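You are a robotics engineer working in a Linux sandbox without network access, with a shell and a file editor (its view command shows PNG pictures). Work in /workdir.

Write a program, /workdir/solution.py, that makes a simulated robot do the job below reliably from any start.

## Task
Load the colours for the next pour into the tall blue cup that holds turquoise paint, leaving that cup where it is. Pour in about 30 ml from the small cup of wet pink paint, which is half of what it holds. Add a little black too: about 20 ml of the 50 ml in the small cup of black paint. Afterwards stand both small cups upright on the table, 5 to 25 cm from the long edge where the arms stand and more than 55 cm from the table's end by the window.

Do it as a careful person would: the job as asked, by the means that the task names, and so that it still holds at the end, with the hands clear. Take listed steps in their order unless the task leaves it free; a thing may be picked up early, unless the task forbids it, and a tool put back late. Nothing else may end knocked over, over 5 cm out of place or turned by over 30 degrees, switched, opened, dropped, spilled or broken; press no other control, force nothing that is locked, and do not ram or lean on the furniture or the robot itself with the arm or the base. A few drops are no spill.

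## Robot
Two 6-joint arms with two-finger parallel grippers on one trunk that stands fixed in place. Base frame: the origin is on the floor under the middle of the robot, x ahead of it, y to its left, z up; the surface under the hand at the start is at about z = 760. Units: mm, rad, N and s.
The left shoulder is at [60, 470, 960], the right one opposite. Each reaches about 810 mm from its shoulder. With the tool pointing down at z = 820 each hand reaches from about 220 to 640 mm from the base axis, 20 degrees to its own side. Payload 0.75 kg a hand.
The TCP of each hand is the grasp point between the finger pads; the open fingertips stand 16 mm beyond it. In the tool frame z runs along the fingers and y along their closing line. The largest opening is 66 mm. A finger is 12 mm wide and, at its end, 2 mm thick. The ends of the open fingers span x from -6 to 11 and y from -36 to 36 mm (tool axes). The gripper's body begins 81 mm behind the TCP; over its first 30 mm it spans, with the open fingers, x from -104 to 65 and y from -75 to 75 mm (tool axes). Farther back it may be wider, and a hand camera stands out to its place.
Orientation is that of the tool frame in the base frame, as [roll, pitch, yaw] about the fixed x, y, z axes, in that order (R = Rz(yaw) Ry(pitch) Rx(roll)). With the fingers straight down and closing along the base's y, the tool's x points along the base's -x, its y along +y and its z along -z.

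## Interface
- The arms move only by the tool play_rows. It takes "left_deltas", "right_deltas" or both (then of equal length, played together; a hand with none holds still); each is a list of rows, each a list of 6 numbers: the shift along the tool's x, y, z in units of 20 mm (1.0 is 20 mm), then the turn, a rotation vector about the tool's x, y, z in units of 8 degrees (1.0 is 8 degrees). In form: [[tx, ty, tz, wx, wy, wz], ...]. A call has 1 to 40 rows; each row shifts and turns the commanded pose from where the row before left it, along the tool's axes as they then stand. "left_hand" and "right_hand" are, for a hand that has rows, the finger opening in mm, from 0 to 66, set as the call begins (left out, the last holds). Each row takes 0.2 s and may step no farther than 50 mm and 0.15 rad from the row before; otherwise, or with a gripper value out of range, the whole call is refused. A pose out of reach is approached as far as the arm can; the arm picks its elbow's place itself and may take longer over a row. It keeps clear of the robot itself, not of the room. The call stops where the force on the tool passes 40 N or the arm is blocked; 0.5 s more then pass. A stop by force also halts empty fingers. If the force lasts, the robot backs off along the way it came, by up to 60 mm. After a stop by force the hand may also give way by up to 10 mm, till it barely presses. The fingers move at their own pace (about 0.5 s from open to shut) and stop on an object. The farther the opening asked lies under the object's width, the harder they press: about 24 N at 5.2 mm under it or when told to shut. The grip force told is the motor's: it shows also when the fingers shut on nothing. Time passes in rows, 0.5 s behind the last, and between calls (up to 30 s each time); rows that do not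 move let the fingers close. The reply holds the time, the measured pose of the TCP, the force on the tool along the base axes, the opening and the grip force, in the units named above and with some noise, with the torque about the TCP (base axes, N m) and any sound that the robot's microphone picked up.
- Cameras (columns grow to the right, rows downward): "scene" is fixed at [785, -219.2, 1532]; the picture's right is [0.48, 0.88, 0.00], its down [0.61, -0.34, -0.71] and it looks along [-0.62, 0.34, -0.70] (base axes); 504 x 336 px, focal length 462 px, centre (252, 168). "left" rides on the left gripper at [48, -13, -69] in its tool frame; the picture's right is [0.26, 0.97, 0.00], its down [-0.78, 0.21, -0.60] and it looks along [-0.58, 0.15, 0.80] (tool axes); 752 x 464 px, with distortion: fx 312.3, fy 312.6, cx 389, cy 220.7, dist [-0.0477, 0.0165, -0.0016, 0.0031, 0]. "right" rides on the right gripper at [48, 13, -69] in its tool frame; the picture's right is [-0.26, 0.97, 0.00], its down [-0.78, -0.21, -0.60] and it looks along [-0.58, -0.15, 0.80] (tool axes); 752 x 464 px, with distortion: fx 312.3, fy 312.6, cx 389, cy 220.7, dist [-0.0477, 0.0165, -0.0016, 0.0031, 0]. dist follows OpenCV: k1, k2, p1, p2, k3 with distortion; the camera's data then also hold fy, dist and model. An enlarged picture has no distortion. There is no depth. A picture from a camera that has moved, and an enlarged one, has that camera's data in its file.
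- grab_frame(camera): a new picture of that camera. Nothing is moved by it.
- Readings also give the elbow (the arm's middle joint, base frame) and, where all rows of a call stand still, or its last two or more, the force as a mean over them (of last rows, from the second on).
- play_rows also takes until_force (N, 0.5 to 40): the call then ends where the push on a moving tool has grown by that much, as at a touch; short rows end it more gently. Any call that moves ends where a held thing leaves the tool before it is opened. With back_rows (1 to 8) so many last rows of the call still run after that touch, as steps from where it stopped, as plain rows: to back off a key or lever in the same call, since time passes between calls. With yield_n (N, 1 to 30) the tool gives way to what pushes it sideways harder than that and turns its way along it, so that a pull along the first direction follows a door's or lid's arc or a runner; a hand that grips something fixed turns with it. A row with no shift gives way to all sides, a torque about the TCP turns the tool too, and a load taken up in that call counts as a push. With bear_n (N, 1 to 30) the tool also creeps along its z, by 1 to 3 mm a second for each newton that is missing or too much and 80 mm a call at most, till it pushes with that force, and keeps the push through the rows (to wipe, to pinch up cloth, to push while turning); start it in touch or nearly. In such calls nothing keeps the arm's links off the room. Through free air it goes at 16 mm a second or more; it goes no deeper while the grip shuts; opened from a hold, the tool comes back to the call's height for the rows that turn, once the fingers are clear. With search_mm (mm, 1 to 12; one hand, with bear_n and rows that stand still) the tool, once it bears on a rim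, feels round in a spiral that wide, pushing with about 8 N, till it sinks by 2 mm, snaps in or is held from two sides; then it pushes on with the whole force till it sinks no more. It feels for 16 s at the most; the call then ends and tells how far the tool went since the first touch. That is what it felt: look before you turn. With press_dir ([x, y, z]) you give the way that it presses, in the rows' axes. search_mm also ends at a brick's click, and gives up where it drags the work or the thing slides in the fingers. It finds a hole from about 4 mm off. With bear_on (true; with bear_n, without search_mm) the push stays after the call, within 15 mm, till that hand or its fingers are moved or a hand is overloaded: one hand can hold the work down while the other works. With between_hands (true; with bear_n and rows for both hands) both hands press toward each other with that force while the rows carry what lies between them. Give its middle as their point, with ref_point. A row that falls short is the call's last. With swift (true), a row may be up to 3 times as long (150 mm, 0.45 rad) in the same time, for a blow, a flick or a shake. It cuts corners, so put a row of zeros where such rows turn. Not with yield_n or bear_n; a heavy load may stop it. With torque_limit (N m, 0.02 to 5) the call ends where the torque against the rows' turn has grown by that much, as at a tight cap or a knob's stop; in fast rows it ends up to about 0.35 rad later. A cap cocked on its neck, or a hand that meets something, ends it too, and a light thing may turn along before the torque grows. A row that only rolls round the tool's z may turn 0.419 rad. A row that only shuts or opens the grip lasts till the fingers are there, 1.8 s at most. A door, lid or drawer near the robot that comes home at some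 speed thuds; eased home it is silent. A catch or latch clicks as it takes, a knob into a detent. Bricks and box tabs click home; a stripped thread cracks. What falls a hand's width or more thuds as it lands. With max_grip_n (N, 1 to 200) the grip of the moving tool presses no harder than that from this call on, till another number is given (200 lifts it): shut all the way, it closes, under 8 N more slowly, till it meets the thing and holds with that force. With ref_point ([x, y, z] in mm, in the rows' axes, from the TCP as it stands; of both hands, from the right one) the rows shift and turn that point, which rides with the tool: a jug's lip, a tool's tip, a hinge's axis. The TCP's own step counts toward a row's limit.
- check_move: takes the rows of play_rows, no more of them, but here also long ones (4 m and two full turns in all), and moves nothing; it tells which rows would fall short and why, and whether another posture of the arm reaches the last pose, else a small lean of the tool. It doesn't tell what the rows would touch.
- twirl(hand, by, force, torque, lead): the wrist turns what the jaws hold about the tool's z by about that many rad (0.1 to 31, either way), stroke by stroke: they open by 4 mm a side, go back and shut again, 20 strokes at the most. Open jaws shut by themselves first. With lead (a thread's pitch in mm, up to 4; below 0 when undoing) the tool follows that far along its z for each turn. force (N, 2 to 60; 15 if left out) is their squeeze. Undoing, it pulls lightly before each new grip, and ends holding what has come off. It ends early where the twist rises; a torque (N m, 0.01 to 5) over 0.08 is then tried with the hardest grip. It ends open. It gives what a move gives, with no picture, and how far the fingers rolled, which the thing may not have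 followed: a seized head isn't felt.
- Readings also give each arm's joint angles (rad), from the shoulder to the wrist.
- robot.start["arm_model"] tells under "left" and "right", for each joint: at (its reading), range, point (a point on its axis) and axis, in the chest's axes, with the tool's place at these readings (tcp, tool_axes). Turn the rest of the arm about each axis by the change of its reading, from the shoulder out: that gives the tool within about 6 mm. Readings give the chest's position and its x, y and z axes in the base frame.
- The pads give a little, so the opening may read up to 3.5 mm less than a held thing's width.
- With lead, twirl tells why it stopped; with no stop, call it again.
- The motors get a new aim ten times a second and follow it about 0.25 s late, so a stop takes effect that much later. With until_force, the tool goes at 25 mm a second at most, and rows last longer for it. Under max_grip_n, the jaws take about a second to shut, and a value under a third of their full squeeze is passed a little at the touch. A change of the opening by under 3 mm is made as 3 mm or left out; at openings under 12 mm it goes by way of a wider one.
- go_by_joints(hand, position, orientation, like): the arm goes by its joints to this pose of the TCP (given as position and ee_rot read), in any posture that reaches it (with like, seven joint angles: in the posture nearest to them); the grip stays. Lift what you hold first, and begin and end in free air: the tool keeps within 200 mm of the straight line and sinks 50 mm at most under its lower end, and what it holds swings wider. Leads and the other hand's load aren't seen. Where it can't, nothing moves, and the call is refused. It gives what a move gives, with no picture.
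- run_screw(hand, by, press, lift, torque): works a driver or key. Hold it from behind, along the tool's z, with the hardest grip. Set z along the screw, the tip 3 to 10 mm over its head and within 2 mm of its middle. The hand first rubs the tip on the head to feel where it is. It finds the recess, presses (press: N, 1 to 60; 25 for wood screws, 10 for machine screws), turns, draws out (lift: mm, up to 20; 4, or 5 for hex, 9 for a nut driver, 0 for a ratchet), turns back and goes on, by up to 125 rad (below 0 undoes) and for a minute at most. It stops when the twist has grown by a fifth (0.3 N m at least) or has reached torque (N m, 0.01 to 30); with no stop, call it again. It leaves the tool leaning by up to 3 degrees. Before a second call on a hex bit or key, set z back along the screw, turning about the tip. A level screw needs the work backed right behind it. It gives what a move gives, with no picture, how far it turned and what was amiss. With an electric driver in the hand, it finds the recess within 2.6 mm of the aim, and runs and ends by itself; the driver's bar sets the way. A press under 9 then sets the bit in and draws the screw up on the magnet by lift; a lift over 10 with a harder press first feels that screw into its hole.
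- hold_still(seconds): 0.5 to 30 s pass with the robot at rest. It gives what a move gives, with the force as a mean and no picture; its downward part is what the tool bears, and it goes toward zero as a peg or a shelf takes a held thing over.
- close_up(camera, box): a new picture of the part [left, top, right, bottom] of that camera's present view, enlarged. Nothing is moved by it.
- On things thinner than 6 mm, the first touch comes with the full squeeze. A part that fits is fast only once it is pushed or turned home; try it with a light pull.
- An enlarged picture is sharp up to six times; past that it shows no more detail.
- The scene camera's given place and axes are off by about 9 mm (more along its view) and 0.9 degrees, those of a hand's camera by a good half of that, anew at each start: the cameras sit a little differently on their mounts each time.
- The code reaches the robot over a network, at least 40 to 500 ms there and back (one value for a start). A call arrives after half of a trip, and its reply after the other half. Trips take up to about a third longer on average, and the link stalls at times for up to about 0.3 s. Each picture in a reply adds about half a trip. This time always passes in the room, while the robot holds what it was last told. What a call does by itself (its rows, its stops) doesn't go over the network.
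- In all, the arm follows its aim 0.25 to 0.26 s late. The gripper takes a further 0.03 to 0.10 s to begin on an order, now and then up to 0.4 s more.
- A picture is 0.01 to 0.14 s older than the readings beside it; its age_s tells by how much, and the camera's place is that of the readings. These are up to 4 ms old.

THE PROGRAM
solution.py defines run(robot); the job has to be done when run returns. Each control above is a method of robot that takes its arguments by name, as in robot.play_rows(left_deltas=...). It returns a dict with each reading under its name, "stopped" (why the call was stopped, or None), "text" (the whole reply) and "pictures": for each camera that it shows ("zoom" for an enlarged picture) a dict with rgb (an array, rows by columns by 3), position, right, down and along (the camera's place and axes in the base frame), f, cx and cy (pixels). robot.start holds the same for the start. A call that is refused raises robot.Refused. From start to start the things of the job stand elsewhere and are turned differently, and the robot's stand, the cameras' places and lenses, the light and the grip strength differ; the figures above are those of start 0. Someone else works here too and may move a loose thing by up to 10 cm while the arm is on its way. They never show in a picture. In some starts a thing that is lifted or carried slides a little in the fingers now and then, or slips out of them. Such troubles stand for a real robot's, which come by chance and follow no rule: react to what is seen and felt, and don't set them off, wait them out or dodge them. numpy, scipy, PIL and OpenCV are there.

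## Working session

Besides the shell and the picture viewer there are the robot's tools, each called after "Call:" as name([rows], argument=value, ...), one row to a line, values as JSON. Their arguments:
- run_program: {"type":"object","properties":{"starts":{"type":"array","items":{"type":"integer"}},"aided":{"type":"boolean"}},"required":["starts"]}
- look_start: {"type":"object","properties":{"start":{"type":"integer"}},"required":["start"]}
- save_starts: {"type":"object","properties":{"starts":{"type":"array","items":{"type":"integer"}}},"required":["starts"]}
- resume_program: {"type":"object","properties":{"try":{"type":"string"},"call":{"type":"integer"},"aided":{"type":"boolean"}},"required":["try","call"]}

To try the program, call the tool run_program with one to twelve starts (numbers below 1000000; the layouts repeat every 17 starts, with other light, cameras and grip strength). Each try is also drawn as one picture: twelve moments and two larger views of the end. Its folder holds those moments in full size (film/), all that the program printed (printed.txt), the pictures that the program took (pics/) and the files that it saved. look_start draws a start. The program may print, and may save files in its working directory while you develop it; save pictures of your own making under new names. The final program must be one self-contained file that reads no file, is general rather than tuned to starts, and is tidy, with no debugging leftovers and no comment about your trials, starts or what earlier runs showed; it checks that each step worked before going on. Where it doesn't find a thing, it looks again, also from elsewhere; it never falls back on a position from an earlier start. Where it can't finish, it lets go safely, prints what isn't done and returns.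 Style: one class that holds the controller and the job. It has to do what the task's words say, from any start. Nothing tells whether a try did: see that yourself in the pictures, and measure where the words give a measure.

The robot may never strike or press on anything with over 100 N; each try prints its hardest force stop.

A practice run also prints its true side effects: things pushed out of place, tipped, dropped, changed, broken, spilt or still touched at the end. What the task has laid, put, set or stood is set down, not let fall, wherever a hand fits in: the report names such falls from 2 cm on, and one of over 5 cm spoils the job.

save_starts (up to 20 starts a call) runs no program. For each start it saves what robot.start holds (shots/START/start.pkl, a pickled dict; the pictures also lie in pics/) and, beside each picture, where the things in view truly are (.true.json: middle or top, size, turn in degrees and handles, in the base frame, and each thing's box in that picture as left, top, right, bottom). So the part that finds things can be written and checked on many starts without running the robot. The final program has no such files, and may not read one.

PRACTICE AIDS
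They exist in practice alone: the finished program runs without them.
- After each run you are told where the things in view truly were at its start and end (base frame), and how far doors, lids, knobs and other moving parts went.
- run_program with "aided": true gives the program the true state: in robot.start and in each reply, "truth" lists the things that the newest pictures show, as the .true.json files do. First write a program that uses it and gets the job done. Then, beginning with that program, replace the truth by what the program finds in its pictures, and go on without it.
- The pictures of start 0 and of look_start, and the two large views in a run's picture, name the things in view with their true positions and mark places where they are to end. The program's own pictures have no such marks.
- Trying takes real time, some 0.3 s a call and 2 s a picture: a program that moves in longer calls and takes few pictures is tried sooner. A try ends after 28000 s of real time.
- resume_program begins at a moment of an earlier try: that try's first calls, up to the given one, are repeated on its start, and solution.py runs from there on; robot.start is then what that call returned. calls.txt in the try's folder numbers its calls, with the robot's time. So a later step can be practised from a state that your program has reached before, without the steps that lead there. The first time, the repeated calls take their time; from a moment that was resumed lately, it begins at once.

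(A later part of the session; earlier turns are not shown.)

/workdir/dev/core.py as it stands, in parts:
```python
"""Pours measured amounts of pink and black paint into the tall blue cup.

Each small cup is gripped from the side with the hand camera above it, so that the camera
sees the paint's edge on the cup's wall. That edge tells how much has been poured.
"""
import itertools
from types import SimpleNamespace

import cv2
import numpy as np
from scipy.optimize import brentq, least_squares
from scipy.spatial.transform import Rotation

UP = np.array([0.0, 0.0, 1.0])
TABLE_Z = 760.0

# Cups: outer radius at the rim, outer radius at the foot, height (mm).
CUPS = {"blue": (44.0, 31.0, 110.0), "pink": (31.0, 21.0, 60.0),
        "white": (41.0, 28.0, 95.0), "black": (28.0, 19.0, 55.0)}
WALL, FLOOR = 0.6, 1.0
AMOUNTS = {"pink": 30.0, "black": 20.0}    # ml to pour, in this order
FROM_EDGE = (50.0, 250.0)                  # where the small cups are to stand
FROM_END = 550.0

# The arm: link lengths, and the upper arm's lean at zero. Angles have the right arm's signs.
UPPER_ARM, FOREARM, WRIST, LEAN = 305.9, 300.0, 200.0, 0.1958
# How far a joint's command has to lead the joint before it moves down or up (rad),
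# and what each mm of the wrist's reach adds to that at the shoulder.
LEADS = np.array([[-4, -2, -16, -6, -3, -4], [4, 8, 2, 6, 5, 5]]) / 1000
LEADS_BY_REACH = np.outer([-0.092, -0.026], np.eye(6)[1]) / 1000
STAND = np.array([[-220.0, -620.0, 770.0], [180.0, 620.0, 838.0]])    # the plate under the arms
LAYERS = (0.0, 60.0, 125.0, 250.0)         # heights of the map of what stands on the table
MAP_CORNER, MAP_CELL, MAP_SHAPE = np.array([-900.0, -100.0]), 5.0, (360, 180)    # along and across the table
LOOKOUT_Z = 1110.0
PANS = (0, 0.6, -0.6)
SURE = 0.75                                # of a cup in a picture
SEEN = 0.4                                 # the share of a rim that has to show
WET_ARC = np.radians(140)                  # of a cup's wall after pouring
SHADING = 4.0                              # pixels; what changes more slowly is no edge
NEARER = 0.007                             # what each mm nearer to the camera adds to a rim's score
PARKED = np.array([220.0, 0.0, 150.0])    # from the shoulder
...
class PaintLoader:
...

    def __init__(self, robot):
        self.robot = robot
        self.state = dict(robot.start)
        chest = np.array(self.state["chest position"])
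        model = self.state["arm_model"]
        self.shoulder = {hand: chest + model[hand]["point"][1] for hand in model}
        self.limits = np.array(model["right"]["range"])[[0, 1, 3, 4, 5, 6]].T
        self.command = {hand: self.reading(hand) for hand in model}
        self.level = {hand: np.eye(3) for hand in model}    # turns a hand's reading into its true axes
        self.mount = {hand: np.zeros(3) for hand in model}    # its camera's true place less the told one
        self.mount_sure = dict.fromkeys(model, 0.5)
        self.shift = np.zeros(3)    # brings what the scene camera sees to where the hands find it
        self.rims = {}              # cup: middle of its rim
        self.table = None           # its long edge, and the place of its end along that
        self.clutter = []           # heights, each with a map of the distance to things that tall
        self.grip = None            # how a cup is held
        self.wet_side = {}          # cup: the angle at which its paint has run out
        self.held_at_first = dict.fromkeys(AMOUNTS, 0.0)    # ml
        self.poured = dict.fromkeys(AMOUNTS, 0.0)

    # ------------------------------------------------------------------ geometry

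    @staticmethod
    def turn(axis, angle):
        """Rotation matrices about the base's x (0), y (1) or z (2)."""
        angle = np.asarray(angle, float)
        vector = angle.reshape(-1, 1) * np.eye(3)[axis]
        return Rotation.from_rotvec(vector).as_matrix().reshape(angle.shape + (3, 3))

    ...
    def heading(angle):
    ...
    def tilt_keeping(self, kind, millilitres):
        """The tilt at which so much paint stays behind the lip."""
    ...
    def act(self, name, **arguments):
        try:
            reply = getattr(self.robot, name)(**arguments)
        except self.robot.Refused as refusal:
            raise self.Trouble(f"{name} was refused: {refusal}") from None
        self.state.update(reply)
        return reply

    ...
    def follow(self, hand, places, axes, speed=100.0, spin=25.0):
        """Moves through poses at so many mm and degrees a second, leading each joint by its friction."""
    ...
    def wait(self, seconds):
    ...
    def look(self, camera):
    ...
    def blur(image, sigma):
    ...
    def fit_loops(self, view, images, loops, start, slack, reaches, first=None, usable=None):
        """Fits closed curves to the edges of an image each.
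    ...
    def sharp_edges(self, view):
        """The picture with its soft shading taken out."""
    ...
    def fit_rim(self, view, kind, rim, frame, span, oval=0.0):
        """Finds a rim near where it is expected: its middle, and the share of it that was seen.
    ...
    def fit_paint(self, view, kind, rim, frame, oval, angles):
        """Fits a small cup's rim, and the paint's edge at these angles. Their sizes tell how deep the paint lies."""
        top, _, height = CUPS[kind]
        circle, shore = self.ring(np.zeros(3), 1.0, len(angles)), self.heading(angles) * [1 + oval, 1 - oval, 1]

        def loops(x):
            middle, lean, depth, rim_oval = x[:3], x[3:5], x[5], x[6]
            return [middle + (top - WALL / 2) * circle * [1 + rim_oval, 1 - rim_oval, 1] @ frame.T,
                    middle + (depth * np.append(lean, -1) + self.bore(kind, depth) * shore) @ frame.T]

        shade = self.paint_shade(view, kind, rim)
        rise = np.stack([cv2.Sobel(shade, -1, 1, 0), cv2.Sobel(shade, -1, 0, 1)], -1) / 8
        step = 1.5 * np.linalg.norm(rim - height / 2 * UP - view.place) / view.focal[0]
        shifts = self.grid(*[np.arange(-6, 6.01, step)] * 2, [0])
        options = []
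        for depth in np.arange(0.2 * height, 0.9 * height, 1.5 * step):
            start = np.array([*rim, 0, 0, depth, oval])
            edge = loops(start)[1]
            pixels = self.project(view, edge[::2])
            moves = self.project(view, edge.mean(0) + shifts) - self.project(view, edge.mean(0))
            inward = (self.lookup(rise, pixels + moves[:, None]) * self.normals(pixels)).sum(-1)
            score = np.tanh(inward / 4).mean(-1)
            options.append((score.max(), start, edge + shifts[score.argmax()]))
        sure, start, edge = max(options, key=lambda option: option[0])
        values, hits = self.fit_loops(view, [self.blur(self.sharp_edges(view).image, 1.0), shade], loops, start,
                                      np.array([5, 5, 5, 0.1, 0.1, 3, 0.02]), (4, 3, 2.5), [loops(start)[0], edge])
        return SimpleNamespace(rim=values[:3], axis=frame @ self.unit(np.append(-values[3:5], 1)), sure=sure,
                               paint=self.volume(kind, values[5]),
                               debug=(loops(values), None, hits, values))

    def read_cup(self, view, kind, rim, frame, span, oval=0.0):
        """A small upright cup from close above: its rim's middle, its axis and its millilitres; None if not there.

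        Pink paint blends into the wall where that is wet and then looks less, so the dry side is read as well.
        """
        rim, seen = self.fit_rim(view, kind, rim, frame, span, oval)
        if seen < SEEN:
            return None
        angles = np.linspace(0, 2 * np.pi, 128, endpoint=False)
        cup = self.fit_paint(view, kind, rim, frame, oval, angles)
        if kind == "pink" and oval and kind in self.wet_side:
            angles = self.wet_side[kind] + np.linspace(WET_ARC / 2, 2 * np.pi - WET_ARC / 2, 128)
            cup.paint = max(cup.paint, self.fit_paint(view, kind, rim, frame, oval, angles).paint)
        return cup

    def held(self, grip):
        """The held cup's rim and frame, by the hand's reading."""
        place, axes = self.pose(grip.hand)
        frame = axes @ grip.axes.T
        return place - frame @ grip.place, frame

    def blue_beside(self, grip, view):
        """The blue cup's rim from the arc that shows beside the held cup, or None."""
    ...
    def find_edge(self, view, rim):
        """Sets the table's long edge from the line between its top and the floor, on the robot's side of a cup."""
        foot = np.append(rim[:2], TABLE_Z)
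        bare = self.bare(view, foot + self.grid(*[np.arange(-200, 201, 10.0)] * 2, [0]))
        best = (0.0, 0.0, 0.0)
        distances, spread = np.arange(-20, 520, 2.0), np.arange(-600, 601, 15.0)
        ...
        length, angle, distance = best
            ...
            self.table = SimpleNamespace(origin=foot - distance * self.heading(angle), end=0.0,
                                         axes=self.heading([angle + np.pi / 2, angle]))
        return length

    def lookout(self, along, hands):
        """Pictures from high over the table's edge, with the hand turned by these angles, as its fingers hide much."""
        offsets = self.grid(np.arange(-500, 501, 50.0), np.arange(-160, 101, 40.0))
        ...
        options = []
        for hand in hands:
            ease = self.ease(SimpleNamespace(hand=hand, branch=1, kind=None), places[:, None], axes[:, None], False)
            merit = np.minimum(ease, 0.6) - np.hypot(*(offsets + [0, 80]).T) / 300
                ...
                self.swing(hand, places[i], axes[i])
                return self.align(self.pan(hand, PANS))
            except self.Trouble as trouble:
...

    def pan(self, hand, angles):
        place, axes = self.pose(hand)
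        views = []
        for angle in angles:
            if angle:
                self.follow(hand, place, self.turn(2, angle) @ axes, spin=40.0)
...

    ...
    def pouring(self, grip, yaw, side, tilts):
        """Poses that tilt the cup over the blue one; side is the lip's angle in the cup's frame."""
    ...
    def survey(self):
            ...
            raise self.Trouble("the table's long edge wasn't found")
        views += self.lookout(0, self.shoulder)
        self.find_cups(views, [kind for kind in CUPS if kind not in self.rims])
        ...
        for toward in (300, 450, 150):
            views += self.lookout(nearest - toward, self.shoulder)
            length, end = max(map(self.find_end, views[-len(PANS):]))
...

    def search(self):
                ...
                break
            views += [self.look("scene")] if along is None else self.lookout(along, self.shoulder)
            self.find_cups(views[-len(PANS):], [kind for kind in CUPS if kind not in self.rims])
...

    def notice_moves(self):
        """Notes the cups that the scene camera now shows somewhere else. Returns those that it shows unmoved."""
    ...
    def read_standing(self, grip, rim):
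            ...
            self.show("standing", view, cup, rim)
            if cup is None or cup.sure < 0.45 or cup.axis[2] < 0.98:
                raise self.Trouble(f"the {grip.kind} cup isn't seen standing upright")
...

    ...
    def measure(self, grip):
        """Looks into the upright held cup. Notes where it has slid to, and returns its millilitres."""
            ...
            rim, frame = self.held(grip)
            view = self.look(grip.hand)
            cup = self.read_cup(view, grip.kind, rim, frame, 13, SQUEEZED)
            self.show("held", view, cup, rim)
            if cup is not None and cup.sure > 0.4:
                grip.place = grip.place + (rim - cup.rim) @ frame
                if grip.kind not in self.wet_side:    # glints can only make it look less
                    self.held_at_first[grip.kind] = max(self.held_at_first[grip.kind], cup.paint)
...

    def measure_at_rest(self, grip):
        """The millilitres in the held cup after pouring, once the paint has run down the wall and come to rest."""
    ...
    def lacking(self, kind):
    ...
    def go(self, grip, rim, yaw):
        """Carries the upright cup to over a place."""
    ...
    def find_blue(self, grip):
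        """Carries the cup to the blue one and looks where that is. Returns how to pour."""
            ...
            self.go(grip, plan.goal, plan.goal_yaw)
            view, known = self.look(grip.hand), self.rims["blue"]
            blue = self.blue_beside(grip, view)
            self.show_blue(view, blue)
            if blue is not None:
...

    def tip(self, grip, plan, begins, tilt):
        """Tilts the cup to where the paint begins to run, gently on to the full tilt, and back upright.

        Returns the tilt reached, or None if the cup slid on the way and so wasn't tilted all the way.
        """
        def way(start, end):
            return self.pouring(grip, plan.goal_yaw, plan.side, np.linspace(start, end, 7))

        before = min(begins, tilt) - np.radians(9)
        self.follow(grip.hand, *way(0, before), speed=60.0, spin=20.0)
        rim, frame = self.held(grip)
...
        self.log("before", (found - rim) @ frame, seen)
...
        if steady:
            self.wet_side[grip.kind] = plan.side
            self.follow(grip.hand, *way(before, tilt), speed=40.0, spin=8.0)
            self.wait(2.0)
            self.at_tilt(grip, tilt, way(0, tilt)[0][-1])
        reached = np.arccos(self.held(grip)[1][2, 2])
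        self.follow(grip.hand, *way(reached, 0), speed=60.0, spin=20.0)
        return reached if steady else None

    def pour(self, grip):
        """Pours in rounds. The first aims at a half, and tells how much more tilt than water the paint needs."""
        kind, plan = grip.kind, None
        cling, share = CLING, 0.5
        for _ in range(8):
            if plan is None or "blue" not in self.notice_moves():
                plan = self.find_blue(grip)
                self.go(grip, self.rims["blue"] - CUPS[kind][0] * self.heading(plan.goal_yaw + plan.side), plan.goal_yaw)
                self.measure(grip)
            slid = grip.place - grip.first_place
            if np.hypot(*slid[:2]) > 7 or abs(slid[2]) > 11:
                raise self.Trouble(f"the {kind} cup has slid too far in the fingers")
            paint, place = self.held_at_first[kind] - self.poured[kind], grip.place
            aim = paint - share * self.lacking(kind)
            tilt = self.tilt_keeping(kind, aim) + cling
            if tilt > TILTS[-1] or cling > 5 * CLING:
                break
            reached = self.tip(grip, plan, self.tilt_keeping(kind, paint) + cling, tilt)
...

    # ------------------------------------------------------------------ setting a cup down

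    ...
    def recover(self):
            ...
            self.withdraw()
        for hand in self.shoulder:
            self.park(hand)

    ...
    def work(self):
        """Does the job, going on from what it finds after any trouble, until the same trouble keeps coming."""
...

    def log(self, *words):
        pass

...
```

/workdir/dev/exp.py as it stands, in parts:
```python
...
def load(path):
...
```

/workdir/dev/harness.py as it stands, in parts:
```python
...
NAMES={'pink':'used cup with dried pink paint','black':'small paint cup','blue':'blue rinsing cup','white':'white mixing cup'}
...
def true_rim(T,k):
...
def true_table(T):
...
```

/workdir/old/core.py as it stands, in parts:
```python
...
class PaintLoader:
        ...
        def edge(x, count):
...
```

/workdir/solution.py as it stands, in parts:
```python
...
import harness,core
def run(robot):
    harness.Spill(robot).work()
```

```bash
cd /workdir; cat dev/exp.py | head -30; cat > tmp/w2.py <<'E'
import sys;sys.path.insert(0,'/workdir/dev')
from harness import *
for run in sorted(glob.glob('/workdir/runs/0[01]*')):
    try: L=load(run)
    except Exception as e: continue
    first={};out=[];held=False
    for n,name,kw,d in L:
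        held=min(d.get('left_width',66),d.get('right_width',66))<60 if 'left_width' in d else held
        for t in d.get('truth',[]):
            c=np.array(t.get('centre',t.get('top')),float)
            if t['name'] in first and np.linalg.norm(c-first[t['name']][0])>6 and not (t['name'] in (NAMES['pink'],NAMES['black']) and first.get('h'+t['name'])):
                out.append((n,t['name'],np.round(c-first[t['name']][0])));first[t['name']]=(c,n)
                if t['name'] in (NAMES['pink'],NAMES['black']) and held: first['h'+t['name']]=1;out.pop()
            first.setdefault(t['name'],(c,n))
    if out: print(run[-12:],out[:4])
print(sorted(k for k in first if k[0]!='h'))
E
python tmp/w2.py; grep -h " standing" runs/016*/log.txt runs/015*/printed.txt | awk '{print $5}' | sort -n | awk '{a[int($1)]++} END{for(k in a) print k,a[k]}' | sort -n | tr '\n' ';'
```

```text
import pickle,numpy as np
from kin import *
np.set_printoptions(precision=1,suppress=True,linewidth=200)
class Log:
    def __init__(s,robot):
        s.r=robot;s.start=robot.start;s.Refused=robot.Refused;s.n=0;s.f=open('log.pkl','wb');s.put('start',{},robot.start)
    def put(s,name,kw,r):
        d={k:v for k,v in r.items() if k!='pictures'};d['pictures']={c:{k:v for k,v in p.items() if k!='rgb'} for c,p in r.get('pictures',{}).items()}
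        pickle.dump((s.n,name,kw,d),s.f);s.f.flush()
    def __getattr__(s,name):
        def call(**kw):
            s.n+=1;r=getattr(s.r,name)(**kw);s.put(name,kw,r);return r
        return call
def load(path):
    f=open(path+'/log.pkl','rb');o=[]
    while True:
        try:o.append(pickle.load(f))
        except EOFError:return o
class Exp:
    def __init__(s,robot):
        s.robot=Log(robot);s.st=dict(robot.start);s.cmd={h:s.pose(h) for h in SH};s.T={}
        s.note(robot.start)
    def note(s,r):
        s.st.update(r)
        for t in r.get('truth',[]): s.T[t['name']]={k:t.get(k) for k in t if k not in ('name','size','box','foot_top_z')}
        if r.get('stopped'): print('STOP',r['stopped'])
        if 'out of reach' in r['text']: raise SystemExit([l for l in r['text'].split('\n') if 'out of reach' in l])
        return r
    def pose(s,h): return np.array(s.st[h+'_position']),Rot.from_euler('xyz',s.st[h+'_ee_rot']).as_matrix()
    def joints(s,h,P,R,br):
s/006_start0 [(17, 'wooden stir stick', array([ 10., -40.,   0.])), (18, 'wooden stir stick', array([-10.,  40.,   0.])), (18, 'wooden stir stick', array([ 10., -40.,   0.])), (19, 'wooden stir stick', array([-10.,  40.,   0.]))]
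/007_start11 [(0, 'wooden stir stick', array([ 10., -40.,   0.])), (1, 'wooden stir stick', array([-10.,  40.,   0.])), (1, 'wooden stir stick', array([ 10., -40.,   0.])), (2, 'wooden stir stick', array([-10.,  40.,   0.]))]
/008_start11 [(0, 'wooden stir stick', array([ 10., -40.,   0.]))]
/009_start11 [(0, 'wooden stir stick', array([ 10., -40.,   0.]))]
s/010_start0 [(30, 'wooden stir stick', array([ 10., -40.,   0.])), (31, 'wooden stir stick', array([-10.,  40.,   0.])), (31, 'wooden stir stick', array([ 10., -40.,   0.])), (32, 'wooden stir stick', array([-10.,  40.,   0.]))]
s/011_start0 [(16, 'wooden stir stick', array([ 10., -40.,   0.])), (17, 'wooden stir stick', array([-10.,  40.,   0.])), (17, 'wooden stir stick', array([ 10., -40.,   0.])), (18, 'wooden stir stick', array([-10.,  40.,   0.]))]
s/011_start1 [(17, 'wooden stir stick', array([ 10., -40.,   0.])), (18, 'wooden stir stick', array([-10.,  40.,   0.])), (18, 'wooden stir stick', array([ 10., -40.,   0.])), (19, 'wooden stir stick', array([-10.,  40.,   0.]))]
s/011_start3 [(16, 'wooden stir stick', array([ 10., -40.,   0.])), (17, 'wooden stir stick', array([-10.,  40.,   0.])), (17, 'wooden stir stick', array([ 10., -40.,   0.])), (18, 'wooden stir stick', array([-10.,  40.,   0.]))]
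s/011_start6 [(14, 'wooden stir stick', array([ 10., -40.,   0.])), (15, 'wooden stir stick', array([-10.,  40.,   0.])), (15, 'wooden stir stick', array([ 10., -40.,   0.])), (16, 'wooden stir stick', array([-10.,  40.,   0.]))]
/013_start28 [(0, 'wooden stir stick', array([ 10., -40.,   0.]))]
s/014_start0 [(33, 'wooden stir stick', array([ 10., -40.,   0.])), (34, 'wooden stir stick', array([-10.,  40.,   0.])), (34, 'wooden stir stick', array([ 10., -40.,   0.])), (35, 'wooden stir stick', array([-10.,  40.,   0.]))]
s/014_start1 [(25, 'wooden stir stick', array([ 10., -40.,   0.])), (26, 'wooden stir stick', array([-10.,  40.,   0.])), (26, 'wooden stir stick', array([ 10., -40.,   0.])), (27, 'wooden stir stick', array([-10.,  40.,   0.]))]
s/014_start3 [(21, 'wooden stir stick', array([ 10., -40.,   0.])), (22, 'wooden stir stick', array([-10.,  40.,   0.])), (22, 'wooden stir stick', array([ 10., -40.,   0.])), (23, 'wooden stir stick', array([-10.,  40.,   0.]))]
s/014_start6 [(31, 'wooden stir stick', array([ 10., -40.,   0.])), (32, 'wooden stir stick', array([-10.,  40.,   0.])), (32, 'wooden stir stick', array([ 10., -40.,   0.])), (33, 'wooden stir stick', array([-10.,  40.,   0.]))]
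s/015_start0 [(32, 'wooden stir stick', array([ 10., -40.,   0.])), (33, 'wooden stir stick', array([-10.,  40.,   0.])), (33, 'wooden stir stick', array([ 10., -40.,   0.])), (34, 'wooden stir stick', array([-10.,  40.,   0.]))]
/015_start35 [(21, 'wooden stir stick', array([ 10., -40.,   0.])), (22, 'wooden stir stick', array([-10.,  40.,   0.])), (22, 'wooden stir stick', array([ 10., -40.,   0.])), (23, 'wooden stir stick', array([-10.,  40.,   0.]))]
/015_start36 [(32, 'wooden stir stick', array([21., 35.,  0.])), (32, 'wooden stir stick', array([-21., -35.,   0.])), (33, 'wooden stir stick', array([21., 35.,  0.])), (33, 'wooden stir stick', array([-21., -35.,   0.]))]
/015_start37 [(21, 'wooden stir stick', array([ 10., -40.,   0.])), (22, 'wooden stir stick', array([-10.,  40.,   0.])), (22, 'wooden stir stick', array([ 10., -40.,   0.])), (23, 'wooden stir stick', array([-10.,  40.,   0.]))]
/015_start38 [(35, 'wooden stir stick', array([ 10., -40.,   0.])), (36, 'wooden stir stick', array([-10.,  40.,   0.])), (36, 'wooden stir stick', array([ 10., -40.,   0.])), (37, 'wooden stir stick', array([-10.,  40.,   0.]))]
/015_start39 [(33, 'wooden stir stick', array([ 10., -40.,   0.])), (34, 'wooden stir stick', array([-10.,  40.,   0.])), (34, 'wooden stir stick', array([ 10., -40.,   0.])), (35, 'wooden stir stick', array([-10.,  40.,   0.]))]
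/015_start40 [(33, 'wooden stir stick', array([ 10., -40.,   0.])), (34, 'wooden stir stick', array([-10.,  40.,   0.])), (34, 'wooden stir stick', array([ 10., -40.,   0.])), (35, 'wooden stir stick', array([-10.,  40.,   0.]))]
/015_start41 [(32, 'wooden stir stick', array([ 10., -40.,   0.])), (33, 'wooden stir stick', array([-10.,  40.,   0.])), (33, 'wooden stir stick', array([ 10., -40.,   0.])), (34, 'wooden stir stick', array([-10.,  40.,   0.]))]
/015_start42 [(19, 'wooden stir stick', array([ 10., -40.,   0.])), (20, 'wooden stir stick', array([-10.,  40.,   0.])), (20, 'wooden stir stick', array([ 10., -40.,   0.])), (21, 'wooden stir stick', array([-10.,  40.,   0.]))]
/015_start43 [(21, 'wooden stir stick', array([ 10., -40.,   0.])), (22, 'wooden stir stick', array([-10.,  40.,   0.])), (22, 'wooden stir stick', array([ 10., -40.,   0.])), (23, 'wooden stir stick', array([-10.,  40.,   0.]))]
/015_start44 [(19, 'wooden stir stick', array([ 10., -40.,   0.])), (20, 'wooden stir stick', array([-10.,  40.,   0.])), (20, 'wooden stir stick', array([ 10., -40.,   0.])), (21, 'wooden stir stick', array([-10.,  40.,   0.]))]
/015_start45 [(19, 'wooden stir stick', array([ 10., -40.,   0.])), (20, 'wooden stir stick', array([-10.,  40.,   0.])), (20, 'wooden stir stick', array([ 10., -40.,   0.])), (21, 'wooden stir stick', array([-10.,  40.,   0.]))]
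s/016_start0 [(34, 'wooden stir stick', array([ 10., -40.,   0.])), (35, 'wooden stir stick', array([-10.,  40.,   0.])), (35, 'wooden stir stick', array([ 10., -40.,   0.])), (36, 'wooden stir stick', array([-10.,  40.,   0.]))]
/016_start46 [(38, 'wooden stir stick', array([ 10., -40.,   0.])), (39, 'wooden stir stick', array([-10.,  40.,   0.])), (39, 'wooden stir stick', array([ 10., -40.,   0.])), (40, 'wooden stir stick', array([-10.,  40.,   0.]))]
/016_start47 [(19, 'wooden stir stick', array([ 10., -40.,   0.])), (20, 'wooden stir stick', array([-10.,  40.,   0.])), (20, 'wooden stir stick', array([ 10., -40.,   0.])), (21, 'wooden stir stick', array([-10.,  40.,   0.]))]
/016_start48 [(25, 'wooden stir stick', array([ 10., -40.,   0.])), (26, 'wooden stir stick', array([-10.,  40.,   0.])), (35, 'wooden stir stick', array([ 10., -40.,   0.])), (36, 'wooden stir stick', array([-10.,  40.,   0.]))]
/016_start49 [(19, 'wooden stir stick', array([ 10., -40.,   0.])), (20, 'wooden stir stick', array([-10.,  40.,   0.])), (20, 'wooden stir stick', array([ 10., -40.,   0.])), (21, 'wooden stir stick', array([-10.,  40.,   0.]))]
/016_start50 [(37, 'wooden stir stick', array([ 10., -40.,   0.])), (38, 'wooden stir stick', array([-10.,  40.,   0.])), (38, 'wooden stir stick', array([ 10., -40.,   0.])), (39, 'wooden stir stick', array([-10.,  40.,   0.]))]
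['art brush', 'black paint bottle', 'black paint bottle nozzle cap', 'blue rinsing cup', 'gold paint bottle', 'gold paint bottle nozzle cap', 'microfibre cloth', 'pink paint bottle', 'pink paint bottle nozzle cap', 'small paint cup', 'sponge', 'table front edge', 'turquoise paint bottle', 'turquoise paint bottle nozzle cap', 'used cup with dried pink paint', 'white mixing cup', 'wooden stir stick']
0 4;22 2;23 2;24 9;25 8;26 2;27 9;28 14;29 16;30 4;31 4;36 1;37 3;44 9;45 17;46 24;47 4;57 41;58 9;
```

```bash
cd /workdir; ls shots | sort -n | tr '\n' ' '; cat > tmp/w3.py <<'E'
import sys;sys.path.insert(0,'/workdir/dev')
from harness import *
for s in range(17):
    T={}
    for f in glob.glob(f'/workdir/shots/{s}/*.true.json')+glob.glob(f'/workdir/shots/{s}/pics/*.true.json'):
        d=json.load(open(f));d=d if isinstance(d,list) else d.get('things',d)
        for t in d: T[t['name']]=t
    if 'table front edge' not in T: print(s,'no edge',list(T)[:3]);continue
    tb=true_table(T)
    print(s,{k:np.round((true_rim(T,k)-tb.origin)@tb.axes.T).tolist() for k in NAMES if NAMES[k] in T})
E
python tmp/w3.py; cat tmp/pl.py
```

```text
0 1 2 3 4 5 6 7 8 9 10 11 12 13 14 15 16 0 {'pink': [1008.0, 67.0], 'black': [559.0, 67.0], 'blue': [759.0, 177.0]}
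1 {'pink': [895.0, 107.0], 'black': [661.0, 129.0], 'blue': [793.0, 235.0]}
2 {'pink': [998.0, 92.0], 'black': [668.0, 40.0], 'blue': [718.0, 147.0]}
3 {'pink': [915.0, 210.0], 'black': [590.0, 42.0], 'blue': [792.0, 174.0]}
4 {'pink': [948.0, 161.0], 'black': [521.0, 88.0], 'blue': [810.0, 133.0]}
5 {'pink': [991.0, 148.0], 'black': [668.0, 61.0], 'blue': [748.0, 244.0]}
6 {'pink': [948.0, 153.0], 'black': [611.0, 180.0], 'blue': [748.0, 212.0]}
7 {'pink': [960.0, 155.0], 'black': [616.0, 31.0], 'blue': [768.0, 230.0]}
8 {'pink': [826.0, 114.0], 'black': [606.0, 166.0], 'blue': [727.0, 257.0]}
9 {'pink': [928.0, 258.0], 'black': [671.0, 55.0], 'blue': [815.0, 217.0]}
10 {'pink': [865.0, 157.0], 'black': [553.0, 76.0], 'blue': [710.0, 150.0]}
11 {'pink': [890.0, 233.0], 'black': [567.0, 87.0], 'blue': [765.0, 120.0], 'white': [690.0, 380.0]}
12 {'pink': [899.0, 79.0], 'black': [637.0, 39.0], 'blue': [760.0, 102.0]}
13 {'pink': [857.0, 219.0], 'black': [611.0, 183.0], 'blue': [731.0, 261.0], 'white': [690.0, 380.0]}
14 no edge ['used cup with dried pink paint', 'blue rinsing cup', 'small paint cup']
15 {'pink': [887.0, 106.0], 'black': [641.0, 190.0], 'blue': [894.0, 218.0], 'white': [690.0, 380.0]}
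16 {'pink': [1098.0, 146.0], 'black': [576.0, 70.0], 'blue': [767.0, 202.0]}
import sys,time;sys.path.insert(0,'/workdir/dev')
from harness import *
import core
from multiprocessing import Pool
for a in sys.argv[1:]: exec('core.'+a)
def make(run):
    j=PaintLoader(SimpleNamespace(start=load(run)[0][3]));j.table,j.rims,j.clutter,T=pickle.load(open(run+'/survey2.pkl','rb'));return j
def say(p): return 'NONE' if p is None else f'{p.merit:.2f} e{p.ease:.2f} {p.grip.hand[0]} sl {np.degrees(np.arcsin(p.grip.axes[0,0])):.0f} br {p.grip.branch} {np.degrees([p.yaw,p.goal_yaw,p.side]).round()}'
def one(run):
    j=make(run);o=run[-2:]+' '
    for k in ('pink','black'):
        t=time.time();p=j.plan_pick(k,j.rims[k],j.pour_goals);o+=f'| {k} {say(p)} {time.time()-t:.1f}s '
        if p is None or p.ease<.3:
            t=time.time();H=j.handier_places(k);q=j.plan_pick(k,j.rims[k],lambda g:j.stand_goals(g,*H)) if len(H[0]) else None
            o+=f'RELAY n={len(H[0])} best {H[1].max(initial=0):.2f} {say(q)} {q and j.on_table(q.goal).round()} {time.time()-t:.1f}s'
    return o
if __name__=='__main__':
  with Pool(2) as p:
    for o in p.imap(one,sorted(glob.glob('/workdir/runs/01[23]_*'))): print(o)
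```

```bash
mkdir -p /workdir/old/parts && cp /workdir/dev/p*.py /workdir/dev/harness.py /workdir/dev/core.py /workdir/old/parts/; cd /workdir/dev; cat > /tmp/e.py <<'E'
import re
s=open('core.py').read()
def sub(a,b,n=1):
    global s
    assert a in s,a
    s=s.replace(a,b) if n==0 else s.replace(a,b,n)
def between(a,b,new):
    global s
    i=s.index(a);k=s.index(b,i) if b else len(s);s=s[:i]+new+s[k:]
between('"""Pours measured','    def __init__(self, robot):','''"""Pours measured amounts of pink and black paint into the tall blue cup.

Each small cup is gripped from the side with the hand camera above it, so that the camera
sees the paint's edge on the cup's wall. That edge tells how much has been poured.
Lengths are in mm, angles in rad and amounts in ml, unless it says otherwise.
"""
import itertools
from types import SimpleNamespace

import cv2
import numpy as np
from scipy.optimize import brentq, least_squares
from scipy.spatial.transform import Rotation

UP = np.array([0.0, 0.0, 1.0])

# The job.
AMOUNTS = {"pink": 30.0, "black": 20.0}     # to pour, in this order
CLOSE_ENOUGH = 2.0
FROM_EDGE = (50.0, 250.0)                   # where the small cups are to stand
FROM_END = 550.0
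ATTEMPTS = 12

# The things. A cup is its outer radius at the rim and at the foot, and its height.
TABLE_Z = 760.0
CUPS = {"blue": (44.0, 31.0, 110.0), "pink": (31.0, 21.0, 60.0),
        "white": (41.0, 28.0, 95.0), "black": (28.0, 19.0, 55.0)}
WALL, FLOOR = 0.6, 1.0

# The robot. Joint angles have the right arm's signs.
UPPER_ARM, FOREARM, WRIST = 305.9, 300.0, 200.0
LEAN = 0.1958                               # of the upper arm at a reading of zero
STAND = np.array([[-220.0, -620.0, 770.0], [180.0, 620.0, 838.0]])    # corners of the plate under the arms
PARKED = np.array([220.0, 0.0, 150.0])      # from the shoulder
OPEN = 66.0
PAD_MIDDLE = 4.5                            # of the fingers along the tool's x
# How far a joint's command has to lead the joint before it moves down or up,
# and what each mm of the wrist's reach adds to that at the shoulder.
LEADS = np.array([[-4, -2, -16, -6, -3, -4], [4, 8, 2, 6, 5, 5]]) / 1000
LEADS_BY_REACH = np.outer([-0.092, -0.026], np.eye(6)[1]) / 1000

# Seeing.
SURE = 0.75                                 # the score from which a cup counts as found
SEEN = 0.4                                  # the share of a rim or of the paint's edge that has to show
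MOVED = 35.0                                # a cup that far from where it was seen has been moved
SHADING = 4.0                               # pixels; what changes more slowly is no edge
NEARER = 0.007                              # what each mm nearer to the camera adds to a rim's score
LOOKOUT_Z = 1110.0
PANS = (0, 0.6, -0.6)                       # turns of a hand between pictures, as its fingers hide much
# The map of what stands on the table: its heights, and its cells along and across the table.
LAYERS = (0.0, 60.0, 125.0, 250.0)
MAP_CORNER, MAP_CELL, MAP_SHAPE = np.array([-900.0, -100.0]), 5.0, (360, 180)

# Gripping and carrying.
GRIP_FORCE = 10.0                           # N
SQUEEZED = 0.024                            # how oval that makes a cup
GRIP_DEPTH = 21.0                           # of the pads under the rim
GRIP_PAST_MIDDLE = 2.0
GRIP_SLOPES = (52, 46, 58)                  # of the fingers under the level, in degrees; the first is the best
YAWS = np.radians(np.arange(-180, 180, 5))
CARRY_HEIGHT = 150.0                        # of a cup's foot over the table
# The open hand's way to a cup, from where it grips: forward, sideways, up.
STAGES = np.array([[-15, 0, 270], [-15, 0, 150], [-20, 0, 56], [-38, 0, 44], [-38, 0, 4], [0, 0, 0]], float)
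HIGH, LOW, OVER, BACK, BEHIND, AROUND = range(len(STAGES))

# Pouring.
PEEK_BEARINGS = np.radians([-60, 60])       # where a hand's camera sees past the held cup
PEEK_DISTANCE = 110.0
POUR_SIDES = np.radians(np.arange(-45, 46, 15))    # of the lip, from straight ahead of the fingers
TILTS = np.radians([0, 10, 20, 30, 38, 46, 54, 62, 68])
LIP_PAST_MIDDLE = 3.0                       # of the blue cup
POUR_GAP = 20.0                             # between the blue rim and what is over it
TIGHT = 0.2                                 # a cup is first put elsewhere if pouring has less ease than this
CAUTION = np.radians(4)                     # held back from the tilt while a cup's true lean isn't known
WET_ARC = np.radians(140)                   # of a cup's wall after pouring
ROUNDS = 8


class PaintLoader:
    """Controller and job. A step that didn't work raises RuntimeError."""

''')
between('        self.level = {hand: np.eye(3)','    # ------------------------------------------------------------------ geometry','''        self.level = {hand: np.eye(3) for hand in model}      # turns a hand's reading into its true axes
        self.mount = {hand: np.zeros(3) for hand in model}    # its camera's true place less the told one
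        self.mount_sure = dict.fromkeys(model, 0.5)
        self.shift = np.zeros(3)    # brings what the scene camera sees to where the hands find it
        self.rims = {}              # cup: the middle of its rim
        self.table = None           # its long edge, and the place of its end along that
        self.clutter = []           # heights, each with a map of the distance to things that tall
        self.grip = None            # which hand works on which cup, and how it holds it
        self.wet_side = {}          # cup: the angle at which its paint has run out
        self.held_at_first = dict.fromkeys(AMOUNTS, 0.0)
        self.poured = dict.fromkeys(AMOUNTS, 0.0)

''')
s=s.replace('self.Trouble','RuntimeError')
s=re.sub(r'\n *self\.(log|show|show_blue|at_tilt)\(.*','',s)
between('\n    def log(self, *words):','','''

def run(robot):
    PaintLoader(robot).work()
''')
sub("        values, hits = self.fit_loops(view, [self.blur(self.sharp_edges(view).image, 1.0), shade], loops, start,\n                                      np.array([5, 5, 5, 0.1, 0.1, 3, 0.02]), (4, 3, 2.5), [loops(start)[0], edge])",
    "        values, _ = self.fit_loops(view, [self.blur(self.sharp_edges(view).image, 1.0), shade], loops, start,\n                                   np.array([5, 5, 5, 0.1, 0.1, 3, 0.02]), (4, 3, 2.5), [loops(start)[0], edge])")
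sub(",\n                               debug=(loops(values), None, hits, values))",")")
between("    def read_cup(","    def held(self, grip)",'''    def read_cup(self, view, kind, rim, frame, span, oval=0.0, wet_side=None):
        """A small upright cup from close above: its rim's middle, its axis and its paint; None if not seen clearly.

        Pink paint blends into the wall where that is wet and then looks less, so the dry side is read as well.
        """
        rim, seen = self.fit_rim(view, kind, rim, frame, span, oval)
        if seen < SEEN:
            return None
        cup = self.fit_paint(view, kind, rim, frame, oval, np.linspace(0, 2 * np.pi, 128, endpoint=False))
        if kind == "pink" and wet_side is not None:
            dry_side = wet_side + np.linspace(WET_ARC / 2, 2 * np.pi - WET_ARC / 2, 128)
            cup.paint = max(cup.paint, self.fit_paint(view, kind, rim, frame, oval, dry_side).paint)
        return cup if cup.sure > SEEN else None

''')
sub("if cup is None or cup.sure < 0.45 or cup.axis[2] < 0.98:","if cup is None or cup.axis[2] < 0.98:")
sub('''            view = self.look(grip.hand)
            cup = self.read_cup(view, grip.kind, rim, frame, 13, SQUEEZED)
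            if cup is not None and cup.sure > 0.4:
                grip.place = grip.place + (rim - cup.rim) @ frame
                if grip.kind not in self.wet_side:    # glints can only make it look less
''','''            wet_side = self.wet_side.get(grip.kind)
            cup = self.read_cup(self.look(grip.hand), grip.kind, rim, frame, 13, SQUEEZED, wet_side)
            if cup is not None:
                grip.place = grip.place + (rim - cup.rim) @ frame
                if wet_side is None:    # the highest reading counts, as glints make the paint look less
''')
sub('''                                         axes=self.heading([angle + np.pi / 2, angle]))
        return length
''','''                                         axes=self.heading([angle + np.pi / 2, angle]))
''')
sub('''    def lookout(self, along, hands):
        """Pictures from high over the table's edge, with the hand turned by these angles, as its fingers hide much."""''','''    def lookout(self, along):
        """A hand's pictures of a stretch of the table, from high over its edge."""''')
sub("        for hand in hands:\n","        for hand in self.shoulder:\n")
sub("self.lookout(0, self.shoulder)","self.lookout(0)");sub("self.lookout(nearest - toward, self.shoulder)","self.lookout(nearest - toward)");sub("self.lookout(along, self.shoulder)","self.lookout(along)")
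sub("def pan(self, hand, angles):","def pan(self, hand):");sub("        for angle in angles:\n            if angle:","        for angle in PANS:\n            if angle:");sub("self.pan(hand, PANS)","self.pan(hand)",0)
sub('''            view, known = self.look(grip.hand), self.rims["blue"]
            blue = self.blue_beside(grip, view)
''','''            known, blue = self.rims["blue"], self.blue_beside(grip, self.look(grip.hand))
''')
between("    def tip(self, grip, plan, begins, tilt):","    # ------------------------------------------------------------------ setting a cup down",'''    def tip(self, grip, plan, begins, tilt):
        """Tilts the cup to short of where the paint begins to run, gently on to the full tilt, and back upright.

        Returns the tilt reached, or None if the cup slid on the way and so wasn't tilted all the way.
        """
        def way(start, end):
            return self.pouring(grip, plan.goal_yaw, plan.side, np.linspace(start, end, 7))

        before = min(begins, tilt) - np.radians(6)
        self.follow(grip.hand, *way(0, before), speed=60.0, spin=20.0)
        rim, frame = self.held(grip)
        found, seen = self.fit_rim(self.look(grip.hand), grip.kind, rim, frame, 6, SQUEEZED)
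        steady = seen > SEEN and np.linalg.norm((found - rim) @ frame / [3, 3, 6]) < 1
        if steady:
            self.wet_side[grip.kind] = plan.side
            self.follow(grip.hand, *way(before, tilt), speed=40.0, spin=8.0)
            self.wait(2.0)
        reached = np.arccos(self.held(grip)[1][2, 2])
        self.follow(grip.hand, *way(reached, 0), speed=60.0, spin=20.0)
        return reached if steady else None

    def pour(self, grip):
        """Pours in rounds. The first stops short, and each tells how much extra tilt the thick paint needs."""
        kind, plan, extra = grip.kind, None, -CAUTION
        for _ in range(ROUNDS):
            if plan is None or "blue" not in self.notice_moves():
                plan = self.find_blue(grip)
                beside = self.rims["blue"] - CUPS[kind][0] * self.heading(plan.goal_yaw + plan.side)
                self.go(grip, beside, plan.goal_yaw)
                self.measure(grip)
            place, slid = grip.place, grip.place - grip.first_place
            if np.hypot(*slid[:2]) > 7 or abs(slid[2]) > 11:
                raise RuntimeError(f"the {kind} cup has slid too far in the fingers")
            full = self.held_at_first[kind]
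            tilt = self.tilt_keeping(kind, full - AMOUNTS[kind]) + extra
            if tilt > TILTS[-1]:
                break
            reached = self.tip(grip, plan, self.tilt_keeping(kind, full - self.poured[kind]), tilt)
            left = self.measure_at_rest(grip)
            self.poured[kind] = self.held_at_first[kind] - left
            print(f"The {kind} cup holds {left:.0f} of its {self.held_at_first[kind]:.0f} ml.")
            if self.lacking(kind) < CLOSE_ENOUGH:
                return
            if reached is not None:
                extra = max(reached - self.tilt_keeping(kind, left), extra + np.radians(0.7))
            if np.hypot(*(grip.place - place)[:2]) > 2.5:
                extra -= CAUTION
        raise RuntimeError(f"the {kind} paint didn't run as it should")

''')
open('final.py','w').write(s)
E
python /tmp/e.py; awk 'length>120{print FILENAME": "FNR": "$0}' final.py; python -m pyflakes final.py 2>&1 | head; wc -l final.py; grep -n "self.log\|debug\|show" final.py | grep -v "shows\|shown"
```

```text
final.py: 467:             score = 0.55 * rim + 0.25 * self.lookup(bare, beyond).mean(-1) + 0.3 * self.contents(view, field, kind, middles) - 0.3 * (1 - fill)
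final.py: 575:         cv2.fillPoly(free, [np.int32(self.project(view, rim + self.ring(np.zeros(3), CUPS[grip.kind][0] + 1.5) @ frame.T))], 0)
final.py: 579:         shown = self.within(view, inner) & self.within(view, outer) & self.lookup(free, inner) & self.lookup(free, outer)
final.py: 835:         eases = np.array([self.ease(grip, *self.pouring(grip, YAWS, side, TILTS), True, ["blue"]) for side in POUR_SIDES])
python3.13: No module named pyflakes
1306 final.py
44:SEEN = 0.4                                  # the share of a rim or of the paint's edge that has to show
661:        """Turns a hand's pictures so that the cups known already lie where they show them."""
```

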